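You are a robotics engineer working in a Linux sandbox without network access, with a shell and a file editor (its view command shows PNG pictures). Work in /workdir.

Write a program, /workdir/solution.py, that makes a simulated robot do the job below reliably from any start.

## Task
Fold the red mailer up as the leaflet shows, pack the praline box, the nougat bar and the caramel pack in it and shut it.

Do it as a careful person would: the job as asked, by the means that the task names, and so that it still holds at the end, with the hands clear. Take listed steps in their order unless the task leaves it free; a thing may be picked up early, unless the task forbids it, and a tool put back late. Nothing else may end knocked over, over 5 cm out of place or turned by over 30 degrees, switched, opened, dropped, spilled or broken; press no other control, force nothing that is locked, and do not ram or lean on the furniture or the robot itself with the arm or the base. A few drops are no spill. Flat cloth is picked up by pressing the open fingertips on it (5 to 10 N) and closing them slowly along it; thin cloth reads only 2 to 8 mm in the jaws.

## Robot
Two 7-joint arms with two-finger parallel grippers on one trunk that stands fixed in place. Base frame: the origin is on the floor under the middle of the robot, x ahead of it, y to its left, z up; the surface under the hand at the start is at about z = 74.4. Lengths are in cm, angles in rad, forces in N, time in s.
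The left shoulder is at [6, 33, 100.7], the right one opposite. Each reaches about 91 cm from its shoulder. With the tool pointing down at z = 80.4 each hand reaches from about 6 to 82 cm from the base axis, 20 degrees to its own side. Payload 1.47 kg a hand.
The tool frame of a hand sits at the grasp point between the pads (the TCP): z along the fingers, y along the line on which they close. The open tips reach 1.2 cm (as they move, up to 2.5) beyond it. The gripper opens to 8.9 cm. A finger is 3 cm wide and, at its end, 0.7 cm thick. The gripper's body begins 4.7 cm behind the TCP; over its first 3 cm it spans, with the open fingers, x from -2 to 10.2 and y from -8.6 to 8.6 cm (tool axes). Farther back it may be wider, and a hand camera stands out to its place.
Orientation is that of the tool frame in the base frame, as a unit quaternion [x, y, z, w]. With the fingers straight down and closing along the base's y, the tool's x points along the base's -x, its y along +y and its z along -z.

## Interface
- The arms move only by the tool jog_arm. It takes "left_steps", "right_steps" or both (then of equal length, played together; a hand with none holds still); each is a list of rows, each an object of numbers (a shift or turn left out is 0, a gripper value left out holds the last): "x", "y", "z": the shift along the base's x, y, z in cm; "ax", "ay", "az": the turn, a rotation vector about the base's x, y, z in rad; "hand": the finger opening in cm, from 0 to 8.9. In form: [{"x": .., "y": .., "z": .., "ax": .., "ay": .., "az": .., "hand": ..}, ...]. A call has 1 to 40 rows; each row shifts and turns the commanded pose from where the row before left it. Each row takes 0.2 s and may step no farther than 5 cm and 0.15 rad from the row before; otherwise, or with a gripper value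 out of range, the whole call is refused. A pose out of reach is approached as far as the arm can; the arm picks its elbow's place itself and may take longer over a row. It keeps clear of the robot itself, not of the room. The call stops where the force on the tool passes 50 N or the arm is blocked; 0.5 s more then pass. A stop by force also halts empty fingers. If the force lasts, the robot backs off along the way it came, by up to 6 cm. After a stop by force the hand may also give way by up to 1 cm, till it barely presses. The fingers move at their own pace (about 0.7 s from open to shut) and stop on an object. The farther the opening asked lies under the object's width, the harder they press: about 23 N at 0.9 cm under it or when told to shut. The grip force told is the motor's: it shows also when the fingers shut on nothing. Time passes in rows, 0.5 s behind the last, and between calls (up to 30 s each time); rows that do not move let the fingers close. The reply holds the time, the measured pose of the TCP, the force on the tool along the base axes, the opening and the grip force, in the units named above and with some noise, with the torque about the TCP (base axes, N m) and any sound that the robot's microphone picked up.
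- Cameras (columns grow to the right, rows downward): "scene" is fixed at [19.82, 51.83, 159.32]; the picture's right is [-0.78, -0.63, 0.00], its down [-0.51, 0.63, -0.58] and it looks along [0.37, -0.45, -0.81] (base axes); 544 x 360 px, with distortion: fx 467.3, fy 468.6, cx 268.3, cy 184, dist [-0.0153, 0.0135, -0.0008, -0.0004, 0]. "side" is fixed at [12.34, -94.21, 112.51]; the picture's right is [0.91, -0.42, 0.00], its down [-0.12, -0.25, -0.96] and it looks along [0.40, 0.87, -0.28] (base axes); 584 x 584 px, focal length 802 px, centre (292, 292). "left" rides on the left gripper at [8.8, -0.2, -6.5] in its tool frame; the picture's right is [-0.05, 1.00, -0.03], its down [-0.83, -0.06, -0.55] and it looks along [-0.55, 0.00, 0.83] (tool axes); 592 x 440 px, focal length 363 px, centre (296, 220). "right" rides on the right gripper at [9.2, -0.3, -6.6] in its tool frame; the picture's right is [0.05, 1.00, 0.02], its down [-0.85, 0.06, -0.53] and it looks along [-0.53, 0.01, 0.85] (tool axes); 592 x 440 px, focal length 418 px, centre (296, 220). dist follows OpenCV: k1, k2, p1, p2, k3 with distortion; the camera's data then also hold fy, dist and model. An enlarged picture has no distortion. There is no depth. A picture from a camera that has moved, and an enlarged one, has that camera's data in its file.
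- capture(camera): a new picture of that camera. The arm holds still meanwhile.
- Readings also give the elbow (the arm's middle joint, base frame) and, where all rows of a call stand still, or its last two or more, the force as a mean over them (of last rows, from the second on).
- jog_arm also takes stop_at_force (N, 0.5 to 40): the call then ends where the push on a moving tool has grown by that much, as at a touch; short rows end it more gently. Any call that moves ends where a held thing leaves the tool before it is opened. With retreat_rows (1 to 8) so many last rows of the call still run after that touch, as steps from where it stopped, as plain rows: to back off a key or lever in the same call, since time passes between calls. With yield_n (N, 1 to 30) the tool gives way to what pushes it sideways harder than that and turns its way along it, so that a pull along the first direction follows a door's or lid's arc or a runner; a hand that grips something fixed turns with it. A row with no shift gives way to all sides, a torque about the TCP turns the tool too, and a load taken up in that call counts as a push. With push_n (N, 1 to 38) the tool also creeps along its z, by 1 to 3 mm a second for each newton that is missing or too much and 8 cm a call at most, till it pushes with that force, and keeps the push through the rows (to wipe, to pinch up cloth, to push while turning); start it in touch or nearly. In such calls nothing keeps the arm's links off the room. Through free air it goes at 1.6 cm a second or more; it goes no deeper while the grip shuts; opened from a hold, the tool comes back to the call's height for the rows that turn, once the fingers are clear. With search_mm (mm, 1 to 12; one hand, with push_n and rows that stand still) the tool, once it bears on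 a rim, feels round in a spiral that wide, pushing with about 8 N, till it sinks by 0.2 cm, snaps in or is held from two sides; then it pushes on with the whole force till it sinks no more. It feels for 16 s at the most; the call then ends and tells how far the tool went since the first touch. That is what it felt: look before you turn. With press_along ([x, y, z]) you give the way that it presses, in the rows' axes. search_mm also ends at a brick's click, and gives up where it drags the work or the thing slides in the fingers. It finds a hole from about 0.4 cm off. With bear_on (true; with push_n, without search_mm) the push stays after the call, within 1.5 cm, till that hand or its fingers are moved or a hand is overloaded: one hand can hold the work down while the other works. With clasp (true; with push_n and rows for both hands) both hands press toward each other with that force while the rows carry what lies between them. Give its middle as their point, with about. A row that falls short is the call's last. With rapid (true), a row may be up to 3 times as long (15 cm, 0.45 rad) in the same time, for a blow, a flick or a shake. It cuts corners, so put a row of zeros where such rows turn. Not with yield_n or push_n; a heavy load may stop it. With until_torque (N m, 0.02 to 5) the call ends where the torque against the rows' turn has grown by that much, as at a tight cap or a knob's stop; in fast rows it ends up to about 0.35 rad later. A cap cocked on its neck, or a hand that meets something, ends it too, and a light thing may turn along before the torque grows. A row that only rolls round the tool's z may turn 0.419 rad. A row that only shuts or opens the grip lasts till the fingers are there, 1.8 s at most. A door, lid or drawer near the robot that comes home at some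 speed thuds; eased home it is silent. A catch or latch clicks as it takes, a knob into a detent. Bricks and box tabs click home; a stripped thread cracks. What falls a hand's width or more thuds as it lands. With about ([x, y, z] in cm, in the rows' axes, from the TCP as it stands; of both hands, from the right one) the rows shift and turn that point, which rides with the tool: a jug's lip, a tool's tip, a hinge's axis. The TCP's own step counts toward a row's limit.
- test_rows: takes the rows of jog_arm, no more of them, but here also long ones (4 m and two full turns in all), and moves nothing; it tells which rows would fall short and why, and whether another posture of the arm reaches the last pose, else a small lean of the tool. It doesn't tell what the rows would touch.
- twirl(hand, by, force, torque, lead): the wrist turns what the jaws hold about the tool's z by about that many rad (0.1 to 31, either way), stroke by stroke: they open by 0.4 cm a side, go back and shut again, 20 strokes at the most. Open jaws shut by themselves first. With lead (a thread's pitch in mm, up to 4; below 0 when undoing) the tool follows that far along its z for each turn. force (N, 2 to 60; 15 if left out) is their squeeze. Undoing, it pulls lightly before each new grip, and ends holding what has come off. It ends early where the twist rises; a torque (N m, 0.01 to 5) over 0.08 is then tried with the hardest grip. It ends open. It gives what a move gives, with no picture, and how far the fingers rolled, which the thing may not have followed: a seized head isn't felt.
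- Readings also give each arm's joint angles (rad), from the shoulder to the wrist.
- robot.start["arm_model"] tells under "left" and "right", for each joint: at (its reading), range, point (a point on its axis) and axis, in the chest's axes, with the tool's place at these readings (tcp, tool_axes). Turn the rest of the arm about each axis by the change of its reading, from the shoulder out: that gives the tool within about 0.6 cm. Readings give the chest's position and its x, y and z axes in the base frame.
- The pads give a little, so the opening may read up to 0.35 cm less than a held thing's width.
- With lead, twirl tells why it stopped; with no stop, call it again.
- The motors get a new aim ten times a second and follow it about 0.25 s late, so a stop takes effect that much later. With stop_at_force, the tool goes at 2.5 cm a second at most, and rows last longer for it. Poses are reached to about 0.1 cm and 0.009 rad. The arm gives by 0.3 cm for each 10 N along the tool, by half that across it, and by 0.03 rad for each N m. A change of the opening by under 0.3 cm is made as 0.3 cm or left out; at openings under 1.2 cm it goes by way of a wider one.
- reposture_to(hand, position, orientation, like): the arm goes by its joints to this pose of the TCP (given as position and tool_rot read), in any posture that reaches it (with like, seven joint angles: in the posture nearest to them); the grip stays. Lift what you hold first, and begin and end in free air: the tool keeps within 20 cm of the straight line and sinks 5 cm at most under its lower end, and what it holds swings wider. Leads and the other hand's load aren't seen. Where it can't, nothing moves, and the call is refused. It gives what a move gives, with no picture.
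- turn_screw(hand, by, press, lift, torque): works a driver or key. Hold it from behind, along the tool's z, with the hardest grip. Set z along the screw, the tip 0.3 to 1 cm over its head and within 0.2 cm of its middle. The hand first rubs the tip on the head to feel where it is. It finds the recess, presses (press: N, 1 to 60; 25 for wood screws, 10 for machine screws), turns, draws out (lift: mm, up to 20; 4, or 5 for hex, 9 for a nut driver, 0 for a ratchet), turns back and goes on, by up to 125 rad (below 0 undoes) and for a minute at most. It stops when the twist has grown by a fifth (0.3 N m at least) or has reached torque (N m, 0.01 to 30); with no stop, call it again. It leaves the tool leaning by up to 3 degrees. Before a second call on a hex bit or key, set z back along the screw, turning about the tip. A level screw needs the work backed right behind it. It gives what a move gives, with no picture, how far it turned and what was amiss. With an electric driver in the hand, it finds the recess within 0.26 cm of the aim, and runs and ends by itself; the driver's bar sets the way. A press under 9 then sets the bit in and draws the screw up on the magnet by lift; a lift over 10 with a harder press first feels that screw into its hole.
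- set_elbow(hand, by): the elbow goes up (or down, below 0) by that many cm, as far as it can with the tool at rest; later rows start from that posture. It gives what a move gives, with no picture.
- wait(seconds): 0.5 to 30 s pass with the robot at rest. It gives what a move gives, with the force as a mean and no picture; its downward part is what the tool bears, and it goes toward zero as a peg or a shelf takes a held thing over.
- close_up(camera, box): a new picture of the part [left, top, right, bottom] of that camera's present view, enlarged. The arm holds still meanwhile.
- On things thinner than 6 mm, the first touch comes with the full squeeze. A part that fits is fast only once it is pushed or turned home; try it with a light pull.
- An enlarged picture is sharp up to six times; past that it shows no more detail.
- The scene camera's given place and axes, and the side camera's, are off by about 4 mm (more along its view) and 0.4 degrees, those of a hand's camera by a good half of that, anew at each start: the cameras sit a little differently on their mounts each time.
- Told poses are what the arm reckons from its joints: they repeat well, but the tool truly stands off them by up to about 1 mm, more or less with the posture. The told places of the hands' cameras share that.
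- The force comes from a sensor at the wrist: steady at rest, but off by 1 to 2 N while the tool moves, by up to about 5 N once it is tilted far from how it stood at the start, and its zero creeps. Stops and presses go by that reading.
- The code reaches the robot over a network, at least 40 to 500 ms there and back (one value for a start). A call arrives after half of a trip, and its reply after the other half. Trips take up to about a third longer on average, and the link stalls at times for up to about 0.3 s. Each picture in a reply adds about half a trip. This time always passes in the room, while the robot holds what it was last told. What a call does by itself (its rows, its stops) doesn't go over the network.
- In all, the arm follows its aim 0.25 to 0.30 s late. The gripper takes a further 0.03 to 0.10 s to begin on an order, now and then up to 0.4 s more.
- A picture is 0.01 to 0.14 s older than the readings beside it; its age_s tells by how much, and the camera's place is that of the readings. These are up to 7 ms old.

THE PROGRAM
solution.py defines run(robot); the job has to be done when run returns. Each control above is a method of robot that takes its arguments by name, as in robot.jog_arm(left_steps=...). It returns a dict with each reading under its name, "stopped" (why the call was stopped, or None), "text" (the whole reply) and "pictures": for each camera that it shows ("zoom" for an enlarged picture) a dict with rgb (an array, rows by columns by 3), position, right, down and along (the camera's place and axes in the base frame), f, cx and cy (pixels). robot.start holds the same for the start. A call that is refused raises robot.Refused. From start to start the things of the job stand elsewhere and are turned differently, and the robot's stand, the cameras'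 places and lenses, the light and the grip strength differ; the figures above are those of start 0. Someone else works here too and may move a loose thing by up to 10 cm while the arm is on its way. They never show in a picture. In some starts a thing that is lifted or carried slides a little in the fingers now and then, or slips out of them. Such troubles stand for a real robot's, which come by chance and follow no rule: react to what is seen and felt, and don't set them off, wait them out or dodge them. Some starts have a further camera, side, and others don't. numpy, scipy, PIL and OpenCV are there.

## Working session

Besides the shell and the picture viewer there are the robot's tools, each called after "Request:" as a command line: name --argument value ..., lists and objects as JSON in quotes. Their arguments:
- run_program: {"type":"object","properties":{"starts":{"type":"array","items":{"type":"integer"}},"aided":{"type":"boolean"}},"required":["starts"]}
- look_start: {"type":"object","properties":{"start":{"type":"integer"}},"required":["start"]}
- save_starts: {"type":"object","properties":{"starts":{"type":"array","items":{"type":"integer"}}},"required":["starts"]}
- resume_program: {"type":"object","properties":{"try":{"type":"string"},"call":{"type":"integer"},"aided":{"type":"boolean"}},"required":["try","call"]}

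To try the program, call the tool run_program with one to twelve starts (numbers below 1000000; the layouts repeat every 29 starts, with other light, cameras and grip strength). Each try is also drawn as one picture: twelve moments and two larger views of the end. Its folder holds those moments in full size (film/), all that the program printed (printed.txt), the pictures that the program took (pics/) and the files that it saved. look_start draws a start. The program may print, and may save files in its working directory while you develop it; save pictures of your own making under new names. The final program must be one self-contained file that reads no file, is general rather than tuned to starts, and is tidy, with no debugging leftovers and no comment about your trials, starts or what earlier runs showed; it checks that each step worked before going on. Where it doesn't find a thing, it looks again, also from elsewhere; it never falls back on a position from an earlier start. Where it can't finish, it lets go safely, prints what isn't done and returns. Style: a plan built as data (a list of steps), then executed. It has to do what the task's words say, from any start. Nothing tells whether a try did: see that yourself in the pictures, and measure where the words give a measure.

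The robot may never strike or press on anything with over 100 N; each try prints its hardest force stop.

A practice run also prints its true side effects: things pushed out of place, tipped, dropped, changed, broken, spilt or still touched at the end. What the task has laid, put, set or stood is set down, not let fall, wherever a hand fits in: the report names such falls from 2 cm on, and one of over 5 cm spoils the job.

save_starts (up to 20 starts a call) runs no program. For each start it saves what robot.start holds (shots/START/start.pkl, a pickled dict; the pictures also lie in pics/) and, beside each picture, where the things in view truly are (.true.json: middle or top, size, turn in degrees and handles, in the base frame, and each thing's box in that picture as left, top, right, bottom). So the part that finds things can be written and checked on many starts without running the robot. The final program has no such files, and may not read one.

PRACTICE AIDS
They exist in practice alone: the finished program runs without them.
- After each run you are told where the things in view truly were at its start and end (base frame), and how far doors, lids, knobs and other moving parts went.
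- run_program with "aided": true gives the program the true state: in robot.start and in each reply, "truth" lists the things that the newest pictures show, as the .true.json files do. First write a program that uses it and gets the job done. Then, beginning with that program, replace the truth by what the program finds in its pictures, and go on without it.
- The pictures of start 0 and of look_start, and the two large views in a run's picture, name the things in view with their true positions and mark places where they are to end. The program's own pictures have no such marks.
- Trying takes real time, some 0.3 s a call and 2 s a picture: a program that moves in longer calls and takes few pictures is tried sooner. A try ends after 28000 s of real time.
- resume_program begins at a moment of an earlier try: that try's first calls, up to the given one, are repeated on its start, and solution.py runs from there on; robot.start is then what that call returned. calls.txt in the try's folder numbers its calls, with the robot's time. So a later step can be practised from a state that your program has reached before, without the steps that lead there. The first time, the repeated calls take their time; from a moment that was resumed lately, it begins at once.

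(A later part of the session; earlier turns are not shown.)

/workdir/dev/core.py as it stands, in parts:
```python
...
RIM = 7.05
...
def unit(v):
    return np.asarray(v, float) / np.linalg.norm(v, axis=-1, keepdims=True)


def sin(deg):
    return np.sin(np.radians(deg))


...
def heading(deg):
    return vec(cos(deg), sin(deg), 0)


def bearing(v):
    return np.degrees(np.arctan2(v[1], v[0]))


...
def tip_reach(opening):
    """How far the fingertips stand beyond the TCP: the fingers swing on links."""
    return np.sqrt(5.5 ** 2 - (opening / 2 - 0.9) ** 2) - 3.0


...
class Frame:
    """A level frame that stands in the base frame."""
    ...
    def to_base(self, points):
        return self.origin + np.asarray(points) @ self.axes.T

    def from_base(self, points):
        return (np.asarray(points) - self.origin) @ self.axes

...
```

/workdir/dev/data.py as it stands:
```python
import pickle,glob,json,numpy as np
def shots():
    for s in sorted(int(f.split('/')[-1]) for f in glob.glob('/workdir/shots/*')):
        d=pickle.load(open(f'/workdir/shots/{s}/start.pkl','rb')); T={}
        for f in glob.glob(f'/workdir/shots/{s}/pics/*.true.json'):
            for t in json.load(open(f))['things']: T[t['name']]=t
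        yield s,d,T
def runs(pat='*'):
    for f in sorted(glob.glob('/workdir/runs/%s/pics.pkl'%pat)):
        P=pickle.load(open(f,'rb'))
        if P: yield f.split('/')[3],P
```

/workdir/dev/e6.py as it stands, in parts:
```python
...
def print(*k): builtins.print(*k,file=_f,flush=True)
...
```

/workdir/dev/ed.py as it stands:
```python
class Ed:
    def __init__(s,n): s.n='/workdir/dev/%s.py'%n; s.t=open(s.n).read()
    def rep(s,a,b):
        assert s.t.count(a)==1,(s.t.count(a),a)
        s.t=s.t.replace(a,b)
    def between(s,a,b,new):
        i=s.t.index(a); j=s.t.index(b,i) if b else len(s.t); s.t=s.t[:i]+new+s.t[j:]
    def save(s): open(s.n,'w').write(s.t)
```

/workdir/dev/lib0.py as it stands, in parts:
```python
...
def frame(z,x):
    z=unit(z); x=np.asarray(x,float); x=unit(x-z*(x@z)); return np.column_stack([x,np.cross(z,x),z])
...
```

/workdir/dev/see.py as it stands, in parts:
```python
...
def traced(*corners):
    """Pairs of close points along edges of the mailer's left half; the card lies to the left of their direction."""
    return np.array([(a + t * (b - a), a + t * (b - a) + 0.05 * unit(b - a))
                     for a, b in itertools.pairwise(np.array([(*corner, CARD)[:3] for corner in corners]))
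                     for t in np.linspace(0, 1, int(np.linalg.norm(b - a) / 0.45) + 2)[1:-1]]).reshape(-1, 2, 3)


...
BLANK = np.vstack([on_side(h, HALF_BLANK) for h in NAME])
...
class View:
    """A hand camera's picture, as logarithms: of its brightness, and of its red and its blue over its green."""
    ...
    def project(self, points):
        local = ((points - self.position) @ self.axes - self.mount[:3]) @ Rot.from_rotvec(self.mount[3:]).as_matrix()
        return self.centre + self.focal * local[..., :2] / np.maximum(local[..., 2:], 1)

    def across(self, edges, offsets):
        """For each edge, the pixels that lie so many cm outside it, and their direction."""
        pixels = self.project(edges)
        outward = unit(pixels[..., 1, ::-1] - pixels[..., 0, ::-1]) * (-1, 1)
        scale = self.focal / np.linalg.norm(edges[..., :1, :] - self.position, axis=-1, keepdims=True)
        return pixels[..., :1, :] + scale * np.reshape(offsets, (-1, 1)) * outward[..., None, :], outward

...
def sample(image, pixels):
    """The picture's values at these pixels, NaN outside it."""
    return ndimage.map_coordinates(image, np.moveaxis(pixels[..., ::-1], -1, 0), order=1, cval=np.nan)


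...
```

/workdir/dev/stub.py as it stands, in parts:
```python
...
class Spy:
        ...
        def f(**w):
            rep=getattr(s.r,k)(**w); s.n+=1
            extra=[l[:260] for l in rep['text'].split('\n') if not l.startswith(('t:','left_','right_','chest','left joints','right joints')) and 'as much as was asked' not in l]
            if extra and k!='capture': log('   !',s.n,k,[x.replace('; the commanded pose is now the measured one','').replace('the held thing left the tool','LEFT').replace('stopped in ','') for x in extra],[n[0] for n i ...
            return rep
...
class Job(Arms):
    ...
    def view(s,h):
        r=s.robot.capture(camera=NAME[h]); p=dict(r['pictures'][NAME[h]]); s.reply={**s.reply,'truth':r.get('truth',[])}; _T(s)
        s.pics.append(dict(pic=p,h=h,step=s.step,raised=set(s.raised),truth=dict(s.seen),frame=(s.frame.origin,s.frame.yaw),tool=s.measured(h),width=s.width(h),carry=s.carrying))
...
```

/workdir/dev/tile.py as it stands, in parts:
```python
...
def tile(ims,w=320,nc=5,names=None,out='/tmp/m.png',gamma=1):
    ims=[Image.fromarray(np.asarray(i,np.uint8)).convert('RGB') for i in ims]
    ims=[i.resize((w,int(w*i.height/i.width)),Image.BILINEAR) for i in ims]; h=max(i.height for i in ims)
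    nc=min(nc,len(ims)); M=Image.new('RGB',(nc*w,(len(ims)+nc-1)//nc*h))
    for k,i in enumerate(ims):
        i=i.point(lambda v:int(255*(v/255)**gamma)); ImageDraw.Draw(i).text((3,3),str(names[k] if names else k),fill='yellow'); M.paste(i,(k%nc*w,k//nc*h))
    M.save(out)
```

```bash
cd /workdir/dev && python3 - <<'EOF'
from ed import Ed
e=Ed('see')
e.between("HALF_BOX =","def fixed_edges","""HALF_BOX = np.vstack([traced((6, 9.45, 3), (6, 9.32, 0.15), (-5.95, 9.32, 0.15), (-5.95, 9.45, RIM)),
                      traced((-5.66, 8, RIM), (-5.66, 1, RIM)), traced((-5.66, -1, RIM), (-5.66, -7, RIM))])


""")
e.rep("(5.33, 23.65), (-5.33, 23.65)","(5.33, 23.6), (-5.33, 23.6)")
e.t+='''

# ---------------------------------------------------------------- seeing the sweets

def wrapping(view, sweet):
    """The pixels that have the colour of that sweet's wrapping, judged against the table's."""
    red, blue = view.red - view.table[0], view.blue - view.table[1]
    bright = np.maximum(view.light - np.percentile(view.light, 70), 0)
    return {"blue": (blue - red > 0.3) & (view.blue > -0.17) & (view.red < 0.3),
            "green": (red < -0.16) & (view.red < 0.03) & (view.blue < -0.15),
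            "yellow": (0.6 * bright - blue > 0.33) & (view.blue < -0.45) & (np.abs(view.red - 0.27) < 0.33),
            }[sweet.colour].astype(np.float32)


def grid(first, second, height, step):
    return np.stack(np.meshgrid(np.arange(*first, step), np.arange(*second, step), [height]), -1)[:, :, 0]


def spot_sweet(view, frame, sweet):
    """The middle, direction, length and width of the patch that looks most like the sweet's top, or None."""
    plane = grid((-45, 45), (-45, 45), SWEET_HEIGHT, 0.1) + frame.from_base(view.position) * (1, 1, 0)
    mask = (sample(wrapping(view, sweet), view.project(frame.to_base(plane))) > 0.5).astype(np.uint8)
    for how, size in ((cv2.MORPH_CLOSE, 5), (cv2.MORPH_OPEN, 9)):
        mask = cv2.morphologyEx(mask, how, cv2.getStructuringElement(cv2.MORPH_ELLIPSE, (size, size)))
        patches, _ = cv2.findContours(mask, cv2.RETR_EXTERNAL, cv2.CHAIN_APPROX_SIMPLE)
        cv2.fillPoly(mask, patches, 1)
    best, least = None, 1.0
    for patch in patches:
        corners = plane[0, 0] + 0.1 * np.c_[cv2.boxPoints(cv2.minAreaRect(patch)), np.zeros(4)]
        short, long = sorted(np.diff(corners[:3], axis=0), key=np.linalg.norm)
        length, width = np.linalg.norm(long), np.linalg.norm(short)
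        unlike = max(abs(length - sweet.length) / 1.9, abs(width - sweet.width) / 1.4,
                     (1 - cv2.contourArea(patch) / (100 * length * width + 1)) / 0.3)
        if unlike < least:
            best, least = (corners.mean(0) * (1, 1, 0), unit(long), length, width), unlike
    return best
'''
e.save()
e=Ed('core'); e.rep("EASY = 0.3\n","EASY = 0.3\nSWEET_HEIGHT = 1.6\n"); e.rep('''

class Trouble''','''
Sweet = namedtuple("Sweet", "colour length width")


class Trouble'''); e.rep("from functools","from collections import namedtuple\nfrom functools"); e.save()
EOF
cat > t3.py <<'EOF'
exec(open('/workdir/dev/core.py').read()+open('/workdir/dev/see.py').read())
from data import *; from tile import tile
np.set_printoptions(precision=2,suppress=True,linewidth=200)
SW={'praline box':Sweet('blue',10,5.4),'nougat bar':Sweet('yellow',11,3.4),'caramel pack':Sweet('green',8.6,4.6)}
CAL=pickle.load(open('/tmp/cal.pkl','rb')); bad=[];names=[];E=[]
def table(v,f):
    px=v.across(f.to_base(BLANK),(1.5,))[0]; l=sample(v.light,px); ok=l>np.nanmedian(l)-.2
    return np.median(sample(v.red,px)[ok]),np.median(sample(v.blue,px)[ok])
def test(v,p,T,z,tag,verbose=0):
    F=Frame((0,0,z),0)
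    for n,s in SW.items():
        if n not in T: continue
        t=T[n]; px=v.project(np.array(t['centre'])+np.array([(5,5,0),(5,-5,0),(-5,5,0),(-5,-5,0)])); vis=(px>0).all() and (px<(592,330)).all()
        r=spot_sweet(v,F,s)
        if r:
            e=np.r_[(r[0]-t['centre'])[:2],(bearing(r[1])-t['yaw']+90)%180-90,r[2]-t['size'][0],r[3]-t['size'][1]]; E.append(e)
            if verbose and np.linalg.norm((v.position-t['centre'])[:2])<3: print(tag,n,e)
        if (vis and not r) or (r and np.abs(e[:2]).max()>1.2):
            print('BAD',tag,n,r and e); o=p['rgb'].copy(); o[wrapping(v,s)>0]=(255,0,255); bad.extend([p['rgb'],o]); names.extend([tag+n]*2)
for s,d,T in shots():
    m=T['red mailer']; z=m['foot_top_z'][0]; p=d['pictures']['right']; v=View(p,np.zeros(6)); ok=(v.red<.6)&(v.light>3.6); v.table=np.median(v.red[ok]),np.median(v.blue[ok])
    test(v,p,T,z,str(s))
for r,P in runs('056*'):
    M,o,yaw=CAL[r]; tb=table(View(P[3]['pic'],M[-1]),Frame(o,yaw))
    for i,p in enumerate(P):
        if p['step'].startswith('pack') and p['pic']['along'][2]<-.99:
            v=View(p['pic'],M[-1]); v.table=tb; test(v,p['pic'],{k:t for k,t in p['truth'].items() if k in SW and np.linalg.norm(t['centre']-p['frame'][0])>9},o[2],'%s/%d'%(r,i),1)
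print(len(E),np.percentile(E,[0,10,50,90,100],axis=0))
if bad: tile(bad[:24],260,6,names)
EOF
python3 t3.py
```

```text
BAD 12 nougat bar [ 52.9  -41.53  14.     1.9    0.  ]
BAD 13 nougat bar None
BAD 31 caramel pack [-1.38 -0.25  0.22 -0.02  1.07]
BAD 34 nougat bar [-1.45  0.25 -0.35  0.24  1.55]
BAD 60 caramel pack None
056_start0/16 praline box [-0.12  0.05 -0.1   0.06  0.1 ]
056_start0/21 nougat bar [-0.13 -0.02  0.18  0.06  0.21]
056_start0/26 caramel pack [ 0.01 -0.07 -0.26  0.1   0.12]
056_start1/20 praline box [-0.01 -0.15 -0.52 -0.19  0.06]
056_start1/30 caramel pack [ 0.05 -0.03 -0.13  0.08  0.08]
056_start7/16 praline box [ 0.    0.04 -0.09  0.06 -0.06]
056_start7/21 nougat bar [ 0.12 -0.07  0.86  0.09  0.29]
056_start7/26 caramel pack [0.07 0.   0.4  0.03 0.02]
106 [[ -1.45 -41.53  -1.    -1.97  -0.85]
 [ -0.57  -0.29  -0.57   0.     0.07]
 [ -0.18  -0.02  -0.07   0.22   0.36]
 [  0.12   0.21   0.44   0.66   0.99]
 [ 52.9    1.03  14.     1.9    1.55]]
```

View /tmp/m.png

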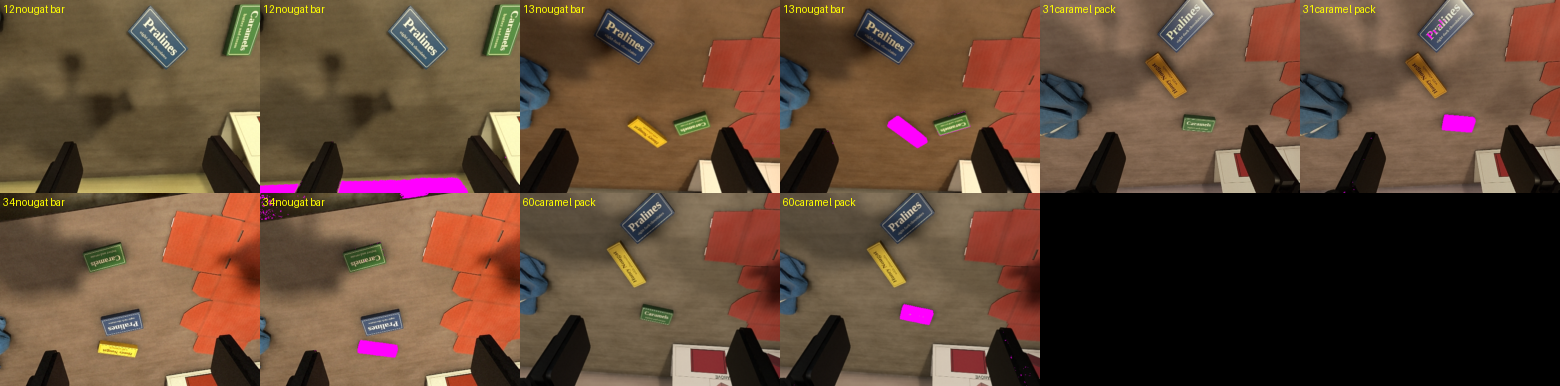

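```bash
cd /workdir/dev && cat > t4.py <<'EOF'
exec(open('/workdir/dev/t3.py').read().split('for s,d,T in shots')[0])
P=dict(runs('056_start1'))['056_start1']; M,o,yaw=CAL['056_start1']
for i in (0,19,23,24,25): print(i,P[i]['truth']['nougat bar']['centre'],P[i]['pic']['position'],P[i]['pic']['along'])
v=View(P[25]['pic'],M[-1]); v.table=table(View(P[3]['pic'],M[-1]),Frame(o,yaw)); print(spot_sweet(v,Frame((0,0,o[2]),0),SW['nougat bar']))
for s,d,T in shots():
    if s>14: break
    out=[]
    def pts(t,L=None):
        a=heading(t['yaw']); b=np.cross(W,a); return np.array([t['centre']+i*t['size'][0]*a+j*t['size'][1]*b for i in np.linspace(-.5,.5,40) for j in np.linspace(-.5,.5,20)])
    N=[n for n in SW if n in T]
    for k,n in enumerate(N[:-1]):
        t=T[n]; F=Frame(t['centre'],t['yaw']); q=F.from_base(np.vstack([pts(T[m]) for m in N[k+1:]])); q=q[abs(q[:,0])<1.7]
        out.append((abs(q[:,1]).min()-t['size'][1]/2) if len(q) else 99)
    m=T['red mailer']; F=Frame(m['centre'],m['yaw']+90)
    print(s,np.round(out,1),[F.from_base(T[n]['centre'])[:2].round().tolist() for n in N])
EOF
python3 t4.py
```

```text
0 [24.6, -20.0, 75.4] [ 47.93  18.41 129.11] [-0.02  0.05 -1.  ]
19 [24.6, -20.0, 75.4] [ 48.29 -20.44 129.9 ] [ 0.02  0.06 -1.  ]
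23 [24.6, -20.0, 75.4] [ 18.91 -17.28 112.25] [ 0.25  0.43 -0.87]
24 [24.6, -20.0, 75.4] [ 48.33 -20.46 129.91] [ 0.02  0.06 -1.  ]
25 [24.6, -20.0, 75.4] [ 24.95 -19.63 104.89] [-0.06  0.   -1.  ]
None
0 [99 99] [[6.0, -44.0], [4.0, -31.0], [-8.0, -30.0]]
1 [10.6 22.1] [[22.0, -36.0], [7.0, -32.0], [30.0, -23.0]]
2 [99 99] [[-4.0, -37.0], [7.0, -42.0], [23.0, -34.0]]
3 [99 99] [[6.0, -27.0], [1.0, -42.0], [-18.0, -27.0]]
4 [23.5 99. ] [[14.0, -27.0], [35.0, -11.0], [31.0, -31.0]]
5 [ 4.7 99. ] [[23.0, -29.0], [32.0, -29.0], [7.0, -36.0]]
6 [ 5.9 99. ] [[14.0, -28.0], [8.0, -36.0], [-9.0, -20.0]]
7 [99 99] [[-8.0, -42.0], [11.0, -24.0], [20.0, -38.0]]
8 [21.5 99. ] [[-12.0, -20.0], [1.0, -37.0], [15.0, -23.0]]
9 [99 99] [[7.0, -39.0], [-11.0, -28.0], [-22.0, -43.0]]
10 [ 4.2 12.6] [[-3.0, -32.0], [22.0, -22.0], [7.0, -30.0]]
11 [15.3 99. ] [[0.0, -46.0], [22.0, -20.0], [9.0, -31.0]]
12 [99 99] [[15.0, -34.0], [1.0, -31.0], [15.0, -20.0]]
13 [99 99] [[-5.0, -41.0], [20.0, -36.0], [16.0, -24.0]]
14 [25.3 99. ] [[12.0, -47.0], [22.0, -32.0], [24.0, -19.0]]
```

```bash
cd /workdir/dev && python3 - <<'EOF'
from ed import Ed
e=Ed('see')
e.between("def spot_sweet",None,'''def top_face(corners, eye):
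    """The middle, direction, length and width of a sweet's top, from an outline that may take in its sides."""
    short, long = sorted(np.diff(corners[:3], axis=0), key=np.linalg.norm)
    middle, sizes = corners.mean(0) * (1, 1, 0), []
    for side in (long, short):
        aside, size = (eye - middle) @ unit(side), np.linalg.norm(side)
        flank = max(abs(aside) - size / 2, 0) * SWEET_HEIGHT / (eye[2] - SWEET_HEIGHT)
        middle = middle - np.sign(aside) * flank / 2 * unit(side)
        sizes.append(size - flank - 0.08)
    return middle, unit(long), *sizes


def spot_sweet(view, frame, sweet, slack):
    """The top face of the patch that looks most like the sweet, or None; the slack is for its proportions."""
    eye = frame.from_base(view.position)
    plane = grid((-45, 45), (-45, 45), SWEET_HEIGHT, 0.1) + eye * (1, 1, 0)
    mask = (sample(wrapping(view, sweet), view.project(frame.to_base(plane))) > 0.5).astype(np.uint8)
    for how, size in ((cv2.MORPH_CLOSE, 5), (cv2.MORPH_OPEN, 9)):
        mask = cv2.morphologyEx(mask, how, cv2.getStructuringElement(cv2.MORPH_ELLIPSE, (size, size)))
        patches, _ = cv2.findContours(mask, cv2.RETR_EXTERNAL, cv2.CHAIN_APPROX_SIMPLE)
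        cv2.fillPoly(mask, patches, 1)
    best, least = None, 1.0
    for patch in (patch for patch in patches if cv2.contourArea(patch) > 1000):
        box = cv2.minAreaRect(patch)
        _, _, length, width = top = top_face(plane[0, 0] + 0.1 * np.c_[cv2.boxPoints(box), np.zeros(4)], eye)
        unlike = max(abs(length / sweet.length - 1) / 0.2, abs(length * sweet.width / sweet.length - width) / slack,
                     (1 - cv2.contourArea(patch) / np.prod(box[1])) / 0.3)
        if unlike < least:
            best, least = top, unlike
    return best


def overhang(view, sweet, middle, along):
    """How far the underside of the sweet in the hand reaches from where its middle should be."""
    strip = grid((1.5, 9), (-1, 1), 0, 0.05)
    share = sample(wrapping(view, sweet), view.project(Frame(middle, bearing(along)).to_base(strip))).mean(0)
    return strip[0, np.nancumsum(share - 0.3).argmax(), 0]
''')
e.save()
e=Ed('t3'); e.rep("spot_sweet(v,F,s)","spot_sweet(v,F,s,.9)")
e.rep("print(len(E)",'''    for i,p in enumerate(P):
        if p['carry']:
            n=p['step'][9:]; v=View(p['pic'],M[-1]); v.table=tb; t=p['truth'][n]; pos,ax=p['tool']; al=unit(ax[:,0]*(1,1,0)); lean=np.degrees(np.arcsin(abs(ax[2,0])))
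            mid=pos+tip_reach(t['size'][1])*ax[:,2]-(.5+1.25*sin(lean))*W
            print(r,n,'end %.2f true %.2f'%(overhang(v,SW[n],mid,al),(t['centre']-mid)@al+t['size'][0]/2),'dz %.2f'%(t['foot_top_z'][0]-mid[2]),round(lean))
print(len(E)''')
e.save()
EOF
python3 t3.py
```

```text
056_start0/16 praline box [-0.12  0.05 -0.1  -0.02  0.02]
056_start0/21 nougat bar [-0.13 -0.02  0.18 -0.02  0.13]
056_start0/26 caramel pack [ 0.01 -0.07 -0.26  0.02  0.04]
056_start0 praline box end 4.95 true 5.05 dz -0.08 12
056_start0 nougat bar end 5.20 true 5.33 dz -0.15 0
056_start0 caramel pack end 4.25 true 4.46 dz -0.04 0
056_start1/20 praline box [-0.01 -0.15 -0.52 -0.27 -0.02]
056_start1/30 caramel pack [ 0.05 -0.03 -0.13 -0.   -0.  ]
056_start1 praline box end 4.80 true 5.04 dz 0.02 12
056_start1 nougat bar end 5.55 true 5.59 dz 0.06 20
056_start1 caramel pack end 4.25 true 4.36 dz 0.03 10
056_start7/16 praline box [ 0.    0.04 -0.09 -0.02 -0.14]
056_start7/21 nougat bar [ 0.12 -0.07  0.86  0.01  0.21]
056_start7/26 caramel pack [ 0.07  0.    0.4  -0.05 -0.06]
056_start7 praline box end 4.95 true 5.18 dz 0.06 12
056_start7 nougat bar end 6.20 true 5.32 dz -0.15 10
056_start7 caramel pack end 4.00 true 4.33 dz 0.02 20
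112 [[-0.75 -0.4  -1.16 -2.12 -0.83]
 [-0.25 -0.19 -0.57 -0.29 -0.25]
 [ 0.02 -0.   -0.08 -0.03 -0.06]
 [ 0.3   0.21  0.43  0.19  0.13]
 [ 0.69  1.11  1.09  0.37  0.3 ]]
```

```bash
cd /workdir && for d in runs/054* runs/056*; do echo -n "$d "; grep " level " $d/log.txt | awk '{printf "%s%s ", $2,$3}'; echo; done; cat dev/emu; cat dev/emu.py
```

```text
runs/054_start0 0.41l 0.38l 0.35l 
runs/054_start1 0.50l 
runs/054_start10 0.41r 0.39l 0.39l 
runs/054_start12 0.30r 0.35l 0.35l 
runs/054_start2 0.42l 0.40l 0.39l 0.40r 
runs/054_start3 0.34l 0.34l 0.37l 
runs/054_start4 0.41l 0.38l 
runs/054_start7 0.42l 0.39l 0.45l 0.40r 
runs/056_start0 0.39r 0.37l 0.37l 0.34r 
runs/056_start1 0.50l 0.46r 0.50l 0.48l 0.48r 0.46r 
runs/056_start10 0.39r 0.40l 0.41l 
runs/056_start12 0.39r 0.34l 0.36l 0.30r 
runs/056_start4 0.40r 0.39l 0.37l 
runs/056_start7 0.37r 0.41l 0.39l 0.41r 
#!/bin/bash
cd /workdir; export OMP_NUM_THREADS=1 OPENBLAS_NUM_THREADS=1
python3 dev/emu.py 0 1 2 3 4 5 6 > /tmp/e1 2>&1 & python3 dev/emu.py 7 8 9 10 11 12 13 14 > /tmp/e2 2>&1; wait; cat /tmp/e1 /tmp/e2 | grep -v '^ *$'
# kinematic dry run of the whole plan on the known layouts
import sys,os,json,glob; sys.path.insert(0,'/workdir/dev'); os.chdir('/tmp')
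from kin import *
from feas import clear
S={}; exec(''.join(open('/workdir/dev/%s.py'%n).read() for n in('core','fold','plan','stub')),S)
S['require']=lambda *k:None
def touch(s,h,by,force=3,step=.1): s.move(h,[s.shifted(h,np.array(by)*0.5)]); return True
S['Arms'].touch=touch; S['has_card']=lambda *k:True
DRAG=S['drag']
class Mock:
    Refused=Exception
    def __init__(m,s,lay=None):
        d=pickle.load(open(f'/workdir/shots/{s}/start.pkl','rb')); m.K=arms(s); m.q={h:np.array([d[n+'_joint angles']]) for h,n in S['NAME'].items()}
        m.T={}
        for f in glob.glob(f'/workdir/shots/{s}/pics/*.true.json'):
            for t in json.load(open(f))['things']: m.T[t['name']]=t
        if lay: m.T['red mailer']['centre'][:2]=lay[:2]; m.T['red mailer']['yaw']=lay[2]-90
        m.aim={h:[x[0] for x in m.K[h].fk(m.q[h])[:2]] for h in m.q}; m.t=0; m.bad={}; m.job=None; m.rep=0
        m.start={**d,**m.reply()}
    def reply(m):
        r=dict(stopped=None,text='t: click',t=m.t,truth=list(m.T.values()),pictures={'left':{},'right':{}})
        for h,n in S['NAME'].items():
            r.update({n+'_position':m.aim[h][0],n+'_tool_rot':Rot.from_matrix(m.aim[h][1]).as_quat(),n+'_width':0.3,n+'_wrist_force':[0,0,0],n+'_joint angles':m.q[h][0]})
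        return r
    def jog_arm(m,left_steps=(),right_steps=(),**o):
        m.t+=0.7+0.2*max(len(left_steps),len(right_steps))
        for h,rows in((1,left_steps),(-1,right_steps)):
            k=m.K[h]
            for r in rows:
                d=np.array([r[c] for c in'xyz']); w=np.array([r['a'+c] for c in'xyz']); assert np.linalg.norm(d)<5 and np.linalg.norm(w)<0.15
                if 'stop_at_force' in o: m.t+=max(0,np.linalg.norm(d)/2.5-0.2)
                m.aim[h]=[m.aim[h][0]+d,Rot.from_rotvec(w).as_matrix()@m.aim[h][1]]
                q,e=k.step(m.q[h],*m.aim[h],n=4,lam=0.004,mx=0.3)
                if e[0]>0.1: q,e=k.step(q,*m.aim[h],n=60,lam=0.004,mx=0.1)
                if np.abs(q-m.q[h]).max()>0.6: m.bad.setdefault((m.job.step.replace('the ','')[:20],'LR'[h<0]),set()).add('fast')
                m.q[h]=q; lim=np.minimum(q-k.rng[:,0],k.rng[:,1]-q)[0]
                key=(m.job.step.replace('the ','')[:20],'LR'[h<0])
                if e[0]>0.15: m.bad.setdefault(key,set()).add('X'+('^' if m.aim[h][0][2]>88 else ''))
                if os.environ.get('DBG') and os.environ['DBG']==key[0]+key[1]: print(m.job.frame.from_base(m.aim[h][0]).round(1),q[0],e)
                if lim.min()<0.05: m.bad.setdefault(key,set()).add('j%d'%(lim.argmin()+1))
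        return m.reply()
    def reposture_to(m,hand,position,orientation,like):
        h=1 if hand=='left' else -1; m.aim[h]=[np.array(position),Rot.from_quat(orientation).as_matrix()]; m.q[h],e=m.K[h].step(np.array([like]),*m.aim[h],n=30,lam=0.01); m.rep+=1; m.t+=3; return m.reply()
    def wait(m,seconds): m.t+=seconds; return m.reply()
    def capture(m,camera): return m.reply()
def go(s,lay=None):
    m=Mock(s,lay); job=m.job=S['Job'](m); ways=[]
    S['st']=lambda a,n,*k,**w: ways.append('{%s %s}'%(''.join(x[0] for x in a.step.split() if x!='the'),n.replace(', ',',').replace('way ','').replace('0.30 ','').replace('tight ',''))) if n.startswith(('way','tight')) and not (n[:3]=='way' and ('(' not in n or 'pack' in a.step) and '0.30' in n) and not (n[0]=='t' and float(n.split()[-1])>0.15) else None
    def drag(job,goal):
        m.T['red mailer']['centre'][:2]=goal.origin[:2]; m.T['red mailer']['yaw']=goal.yaw-90; ways.append('->%s %.0f'%(goal.origin[:2].round(),goal.yaw)); DRAG(job,goal)
    S['drag']=drag
    for what,step,args in S['PLAN']:
        job.step=what; f=job.frame; step(job,*args)
    print(s,lay or LAY[s],'t=%d rep=%d'%(m.t,m.rep),*ways,'\n     ',' '.join('[%s %s %s]'%(*k,','.join(sorted(v))) for k,v in m.bad.items()),flush=True)
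if __name__=='__main__':
    for s in(map(int,sys.argv[1:]) if len(sys.argv)>1 else LAY): go(s)
```

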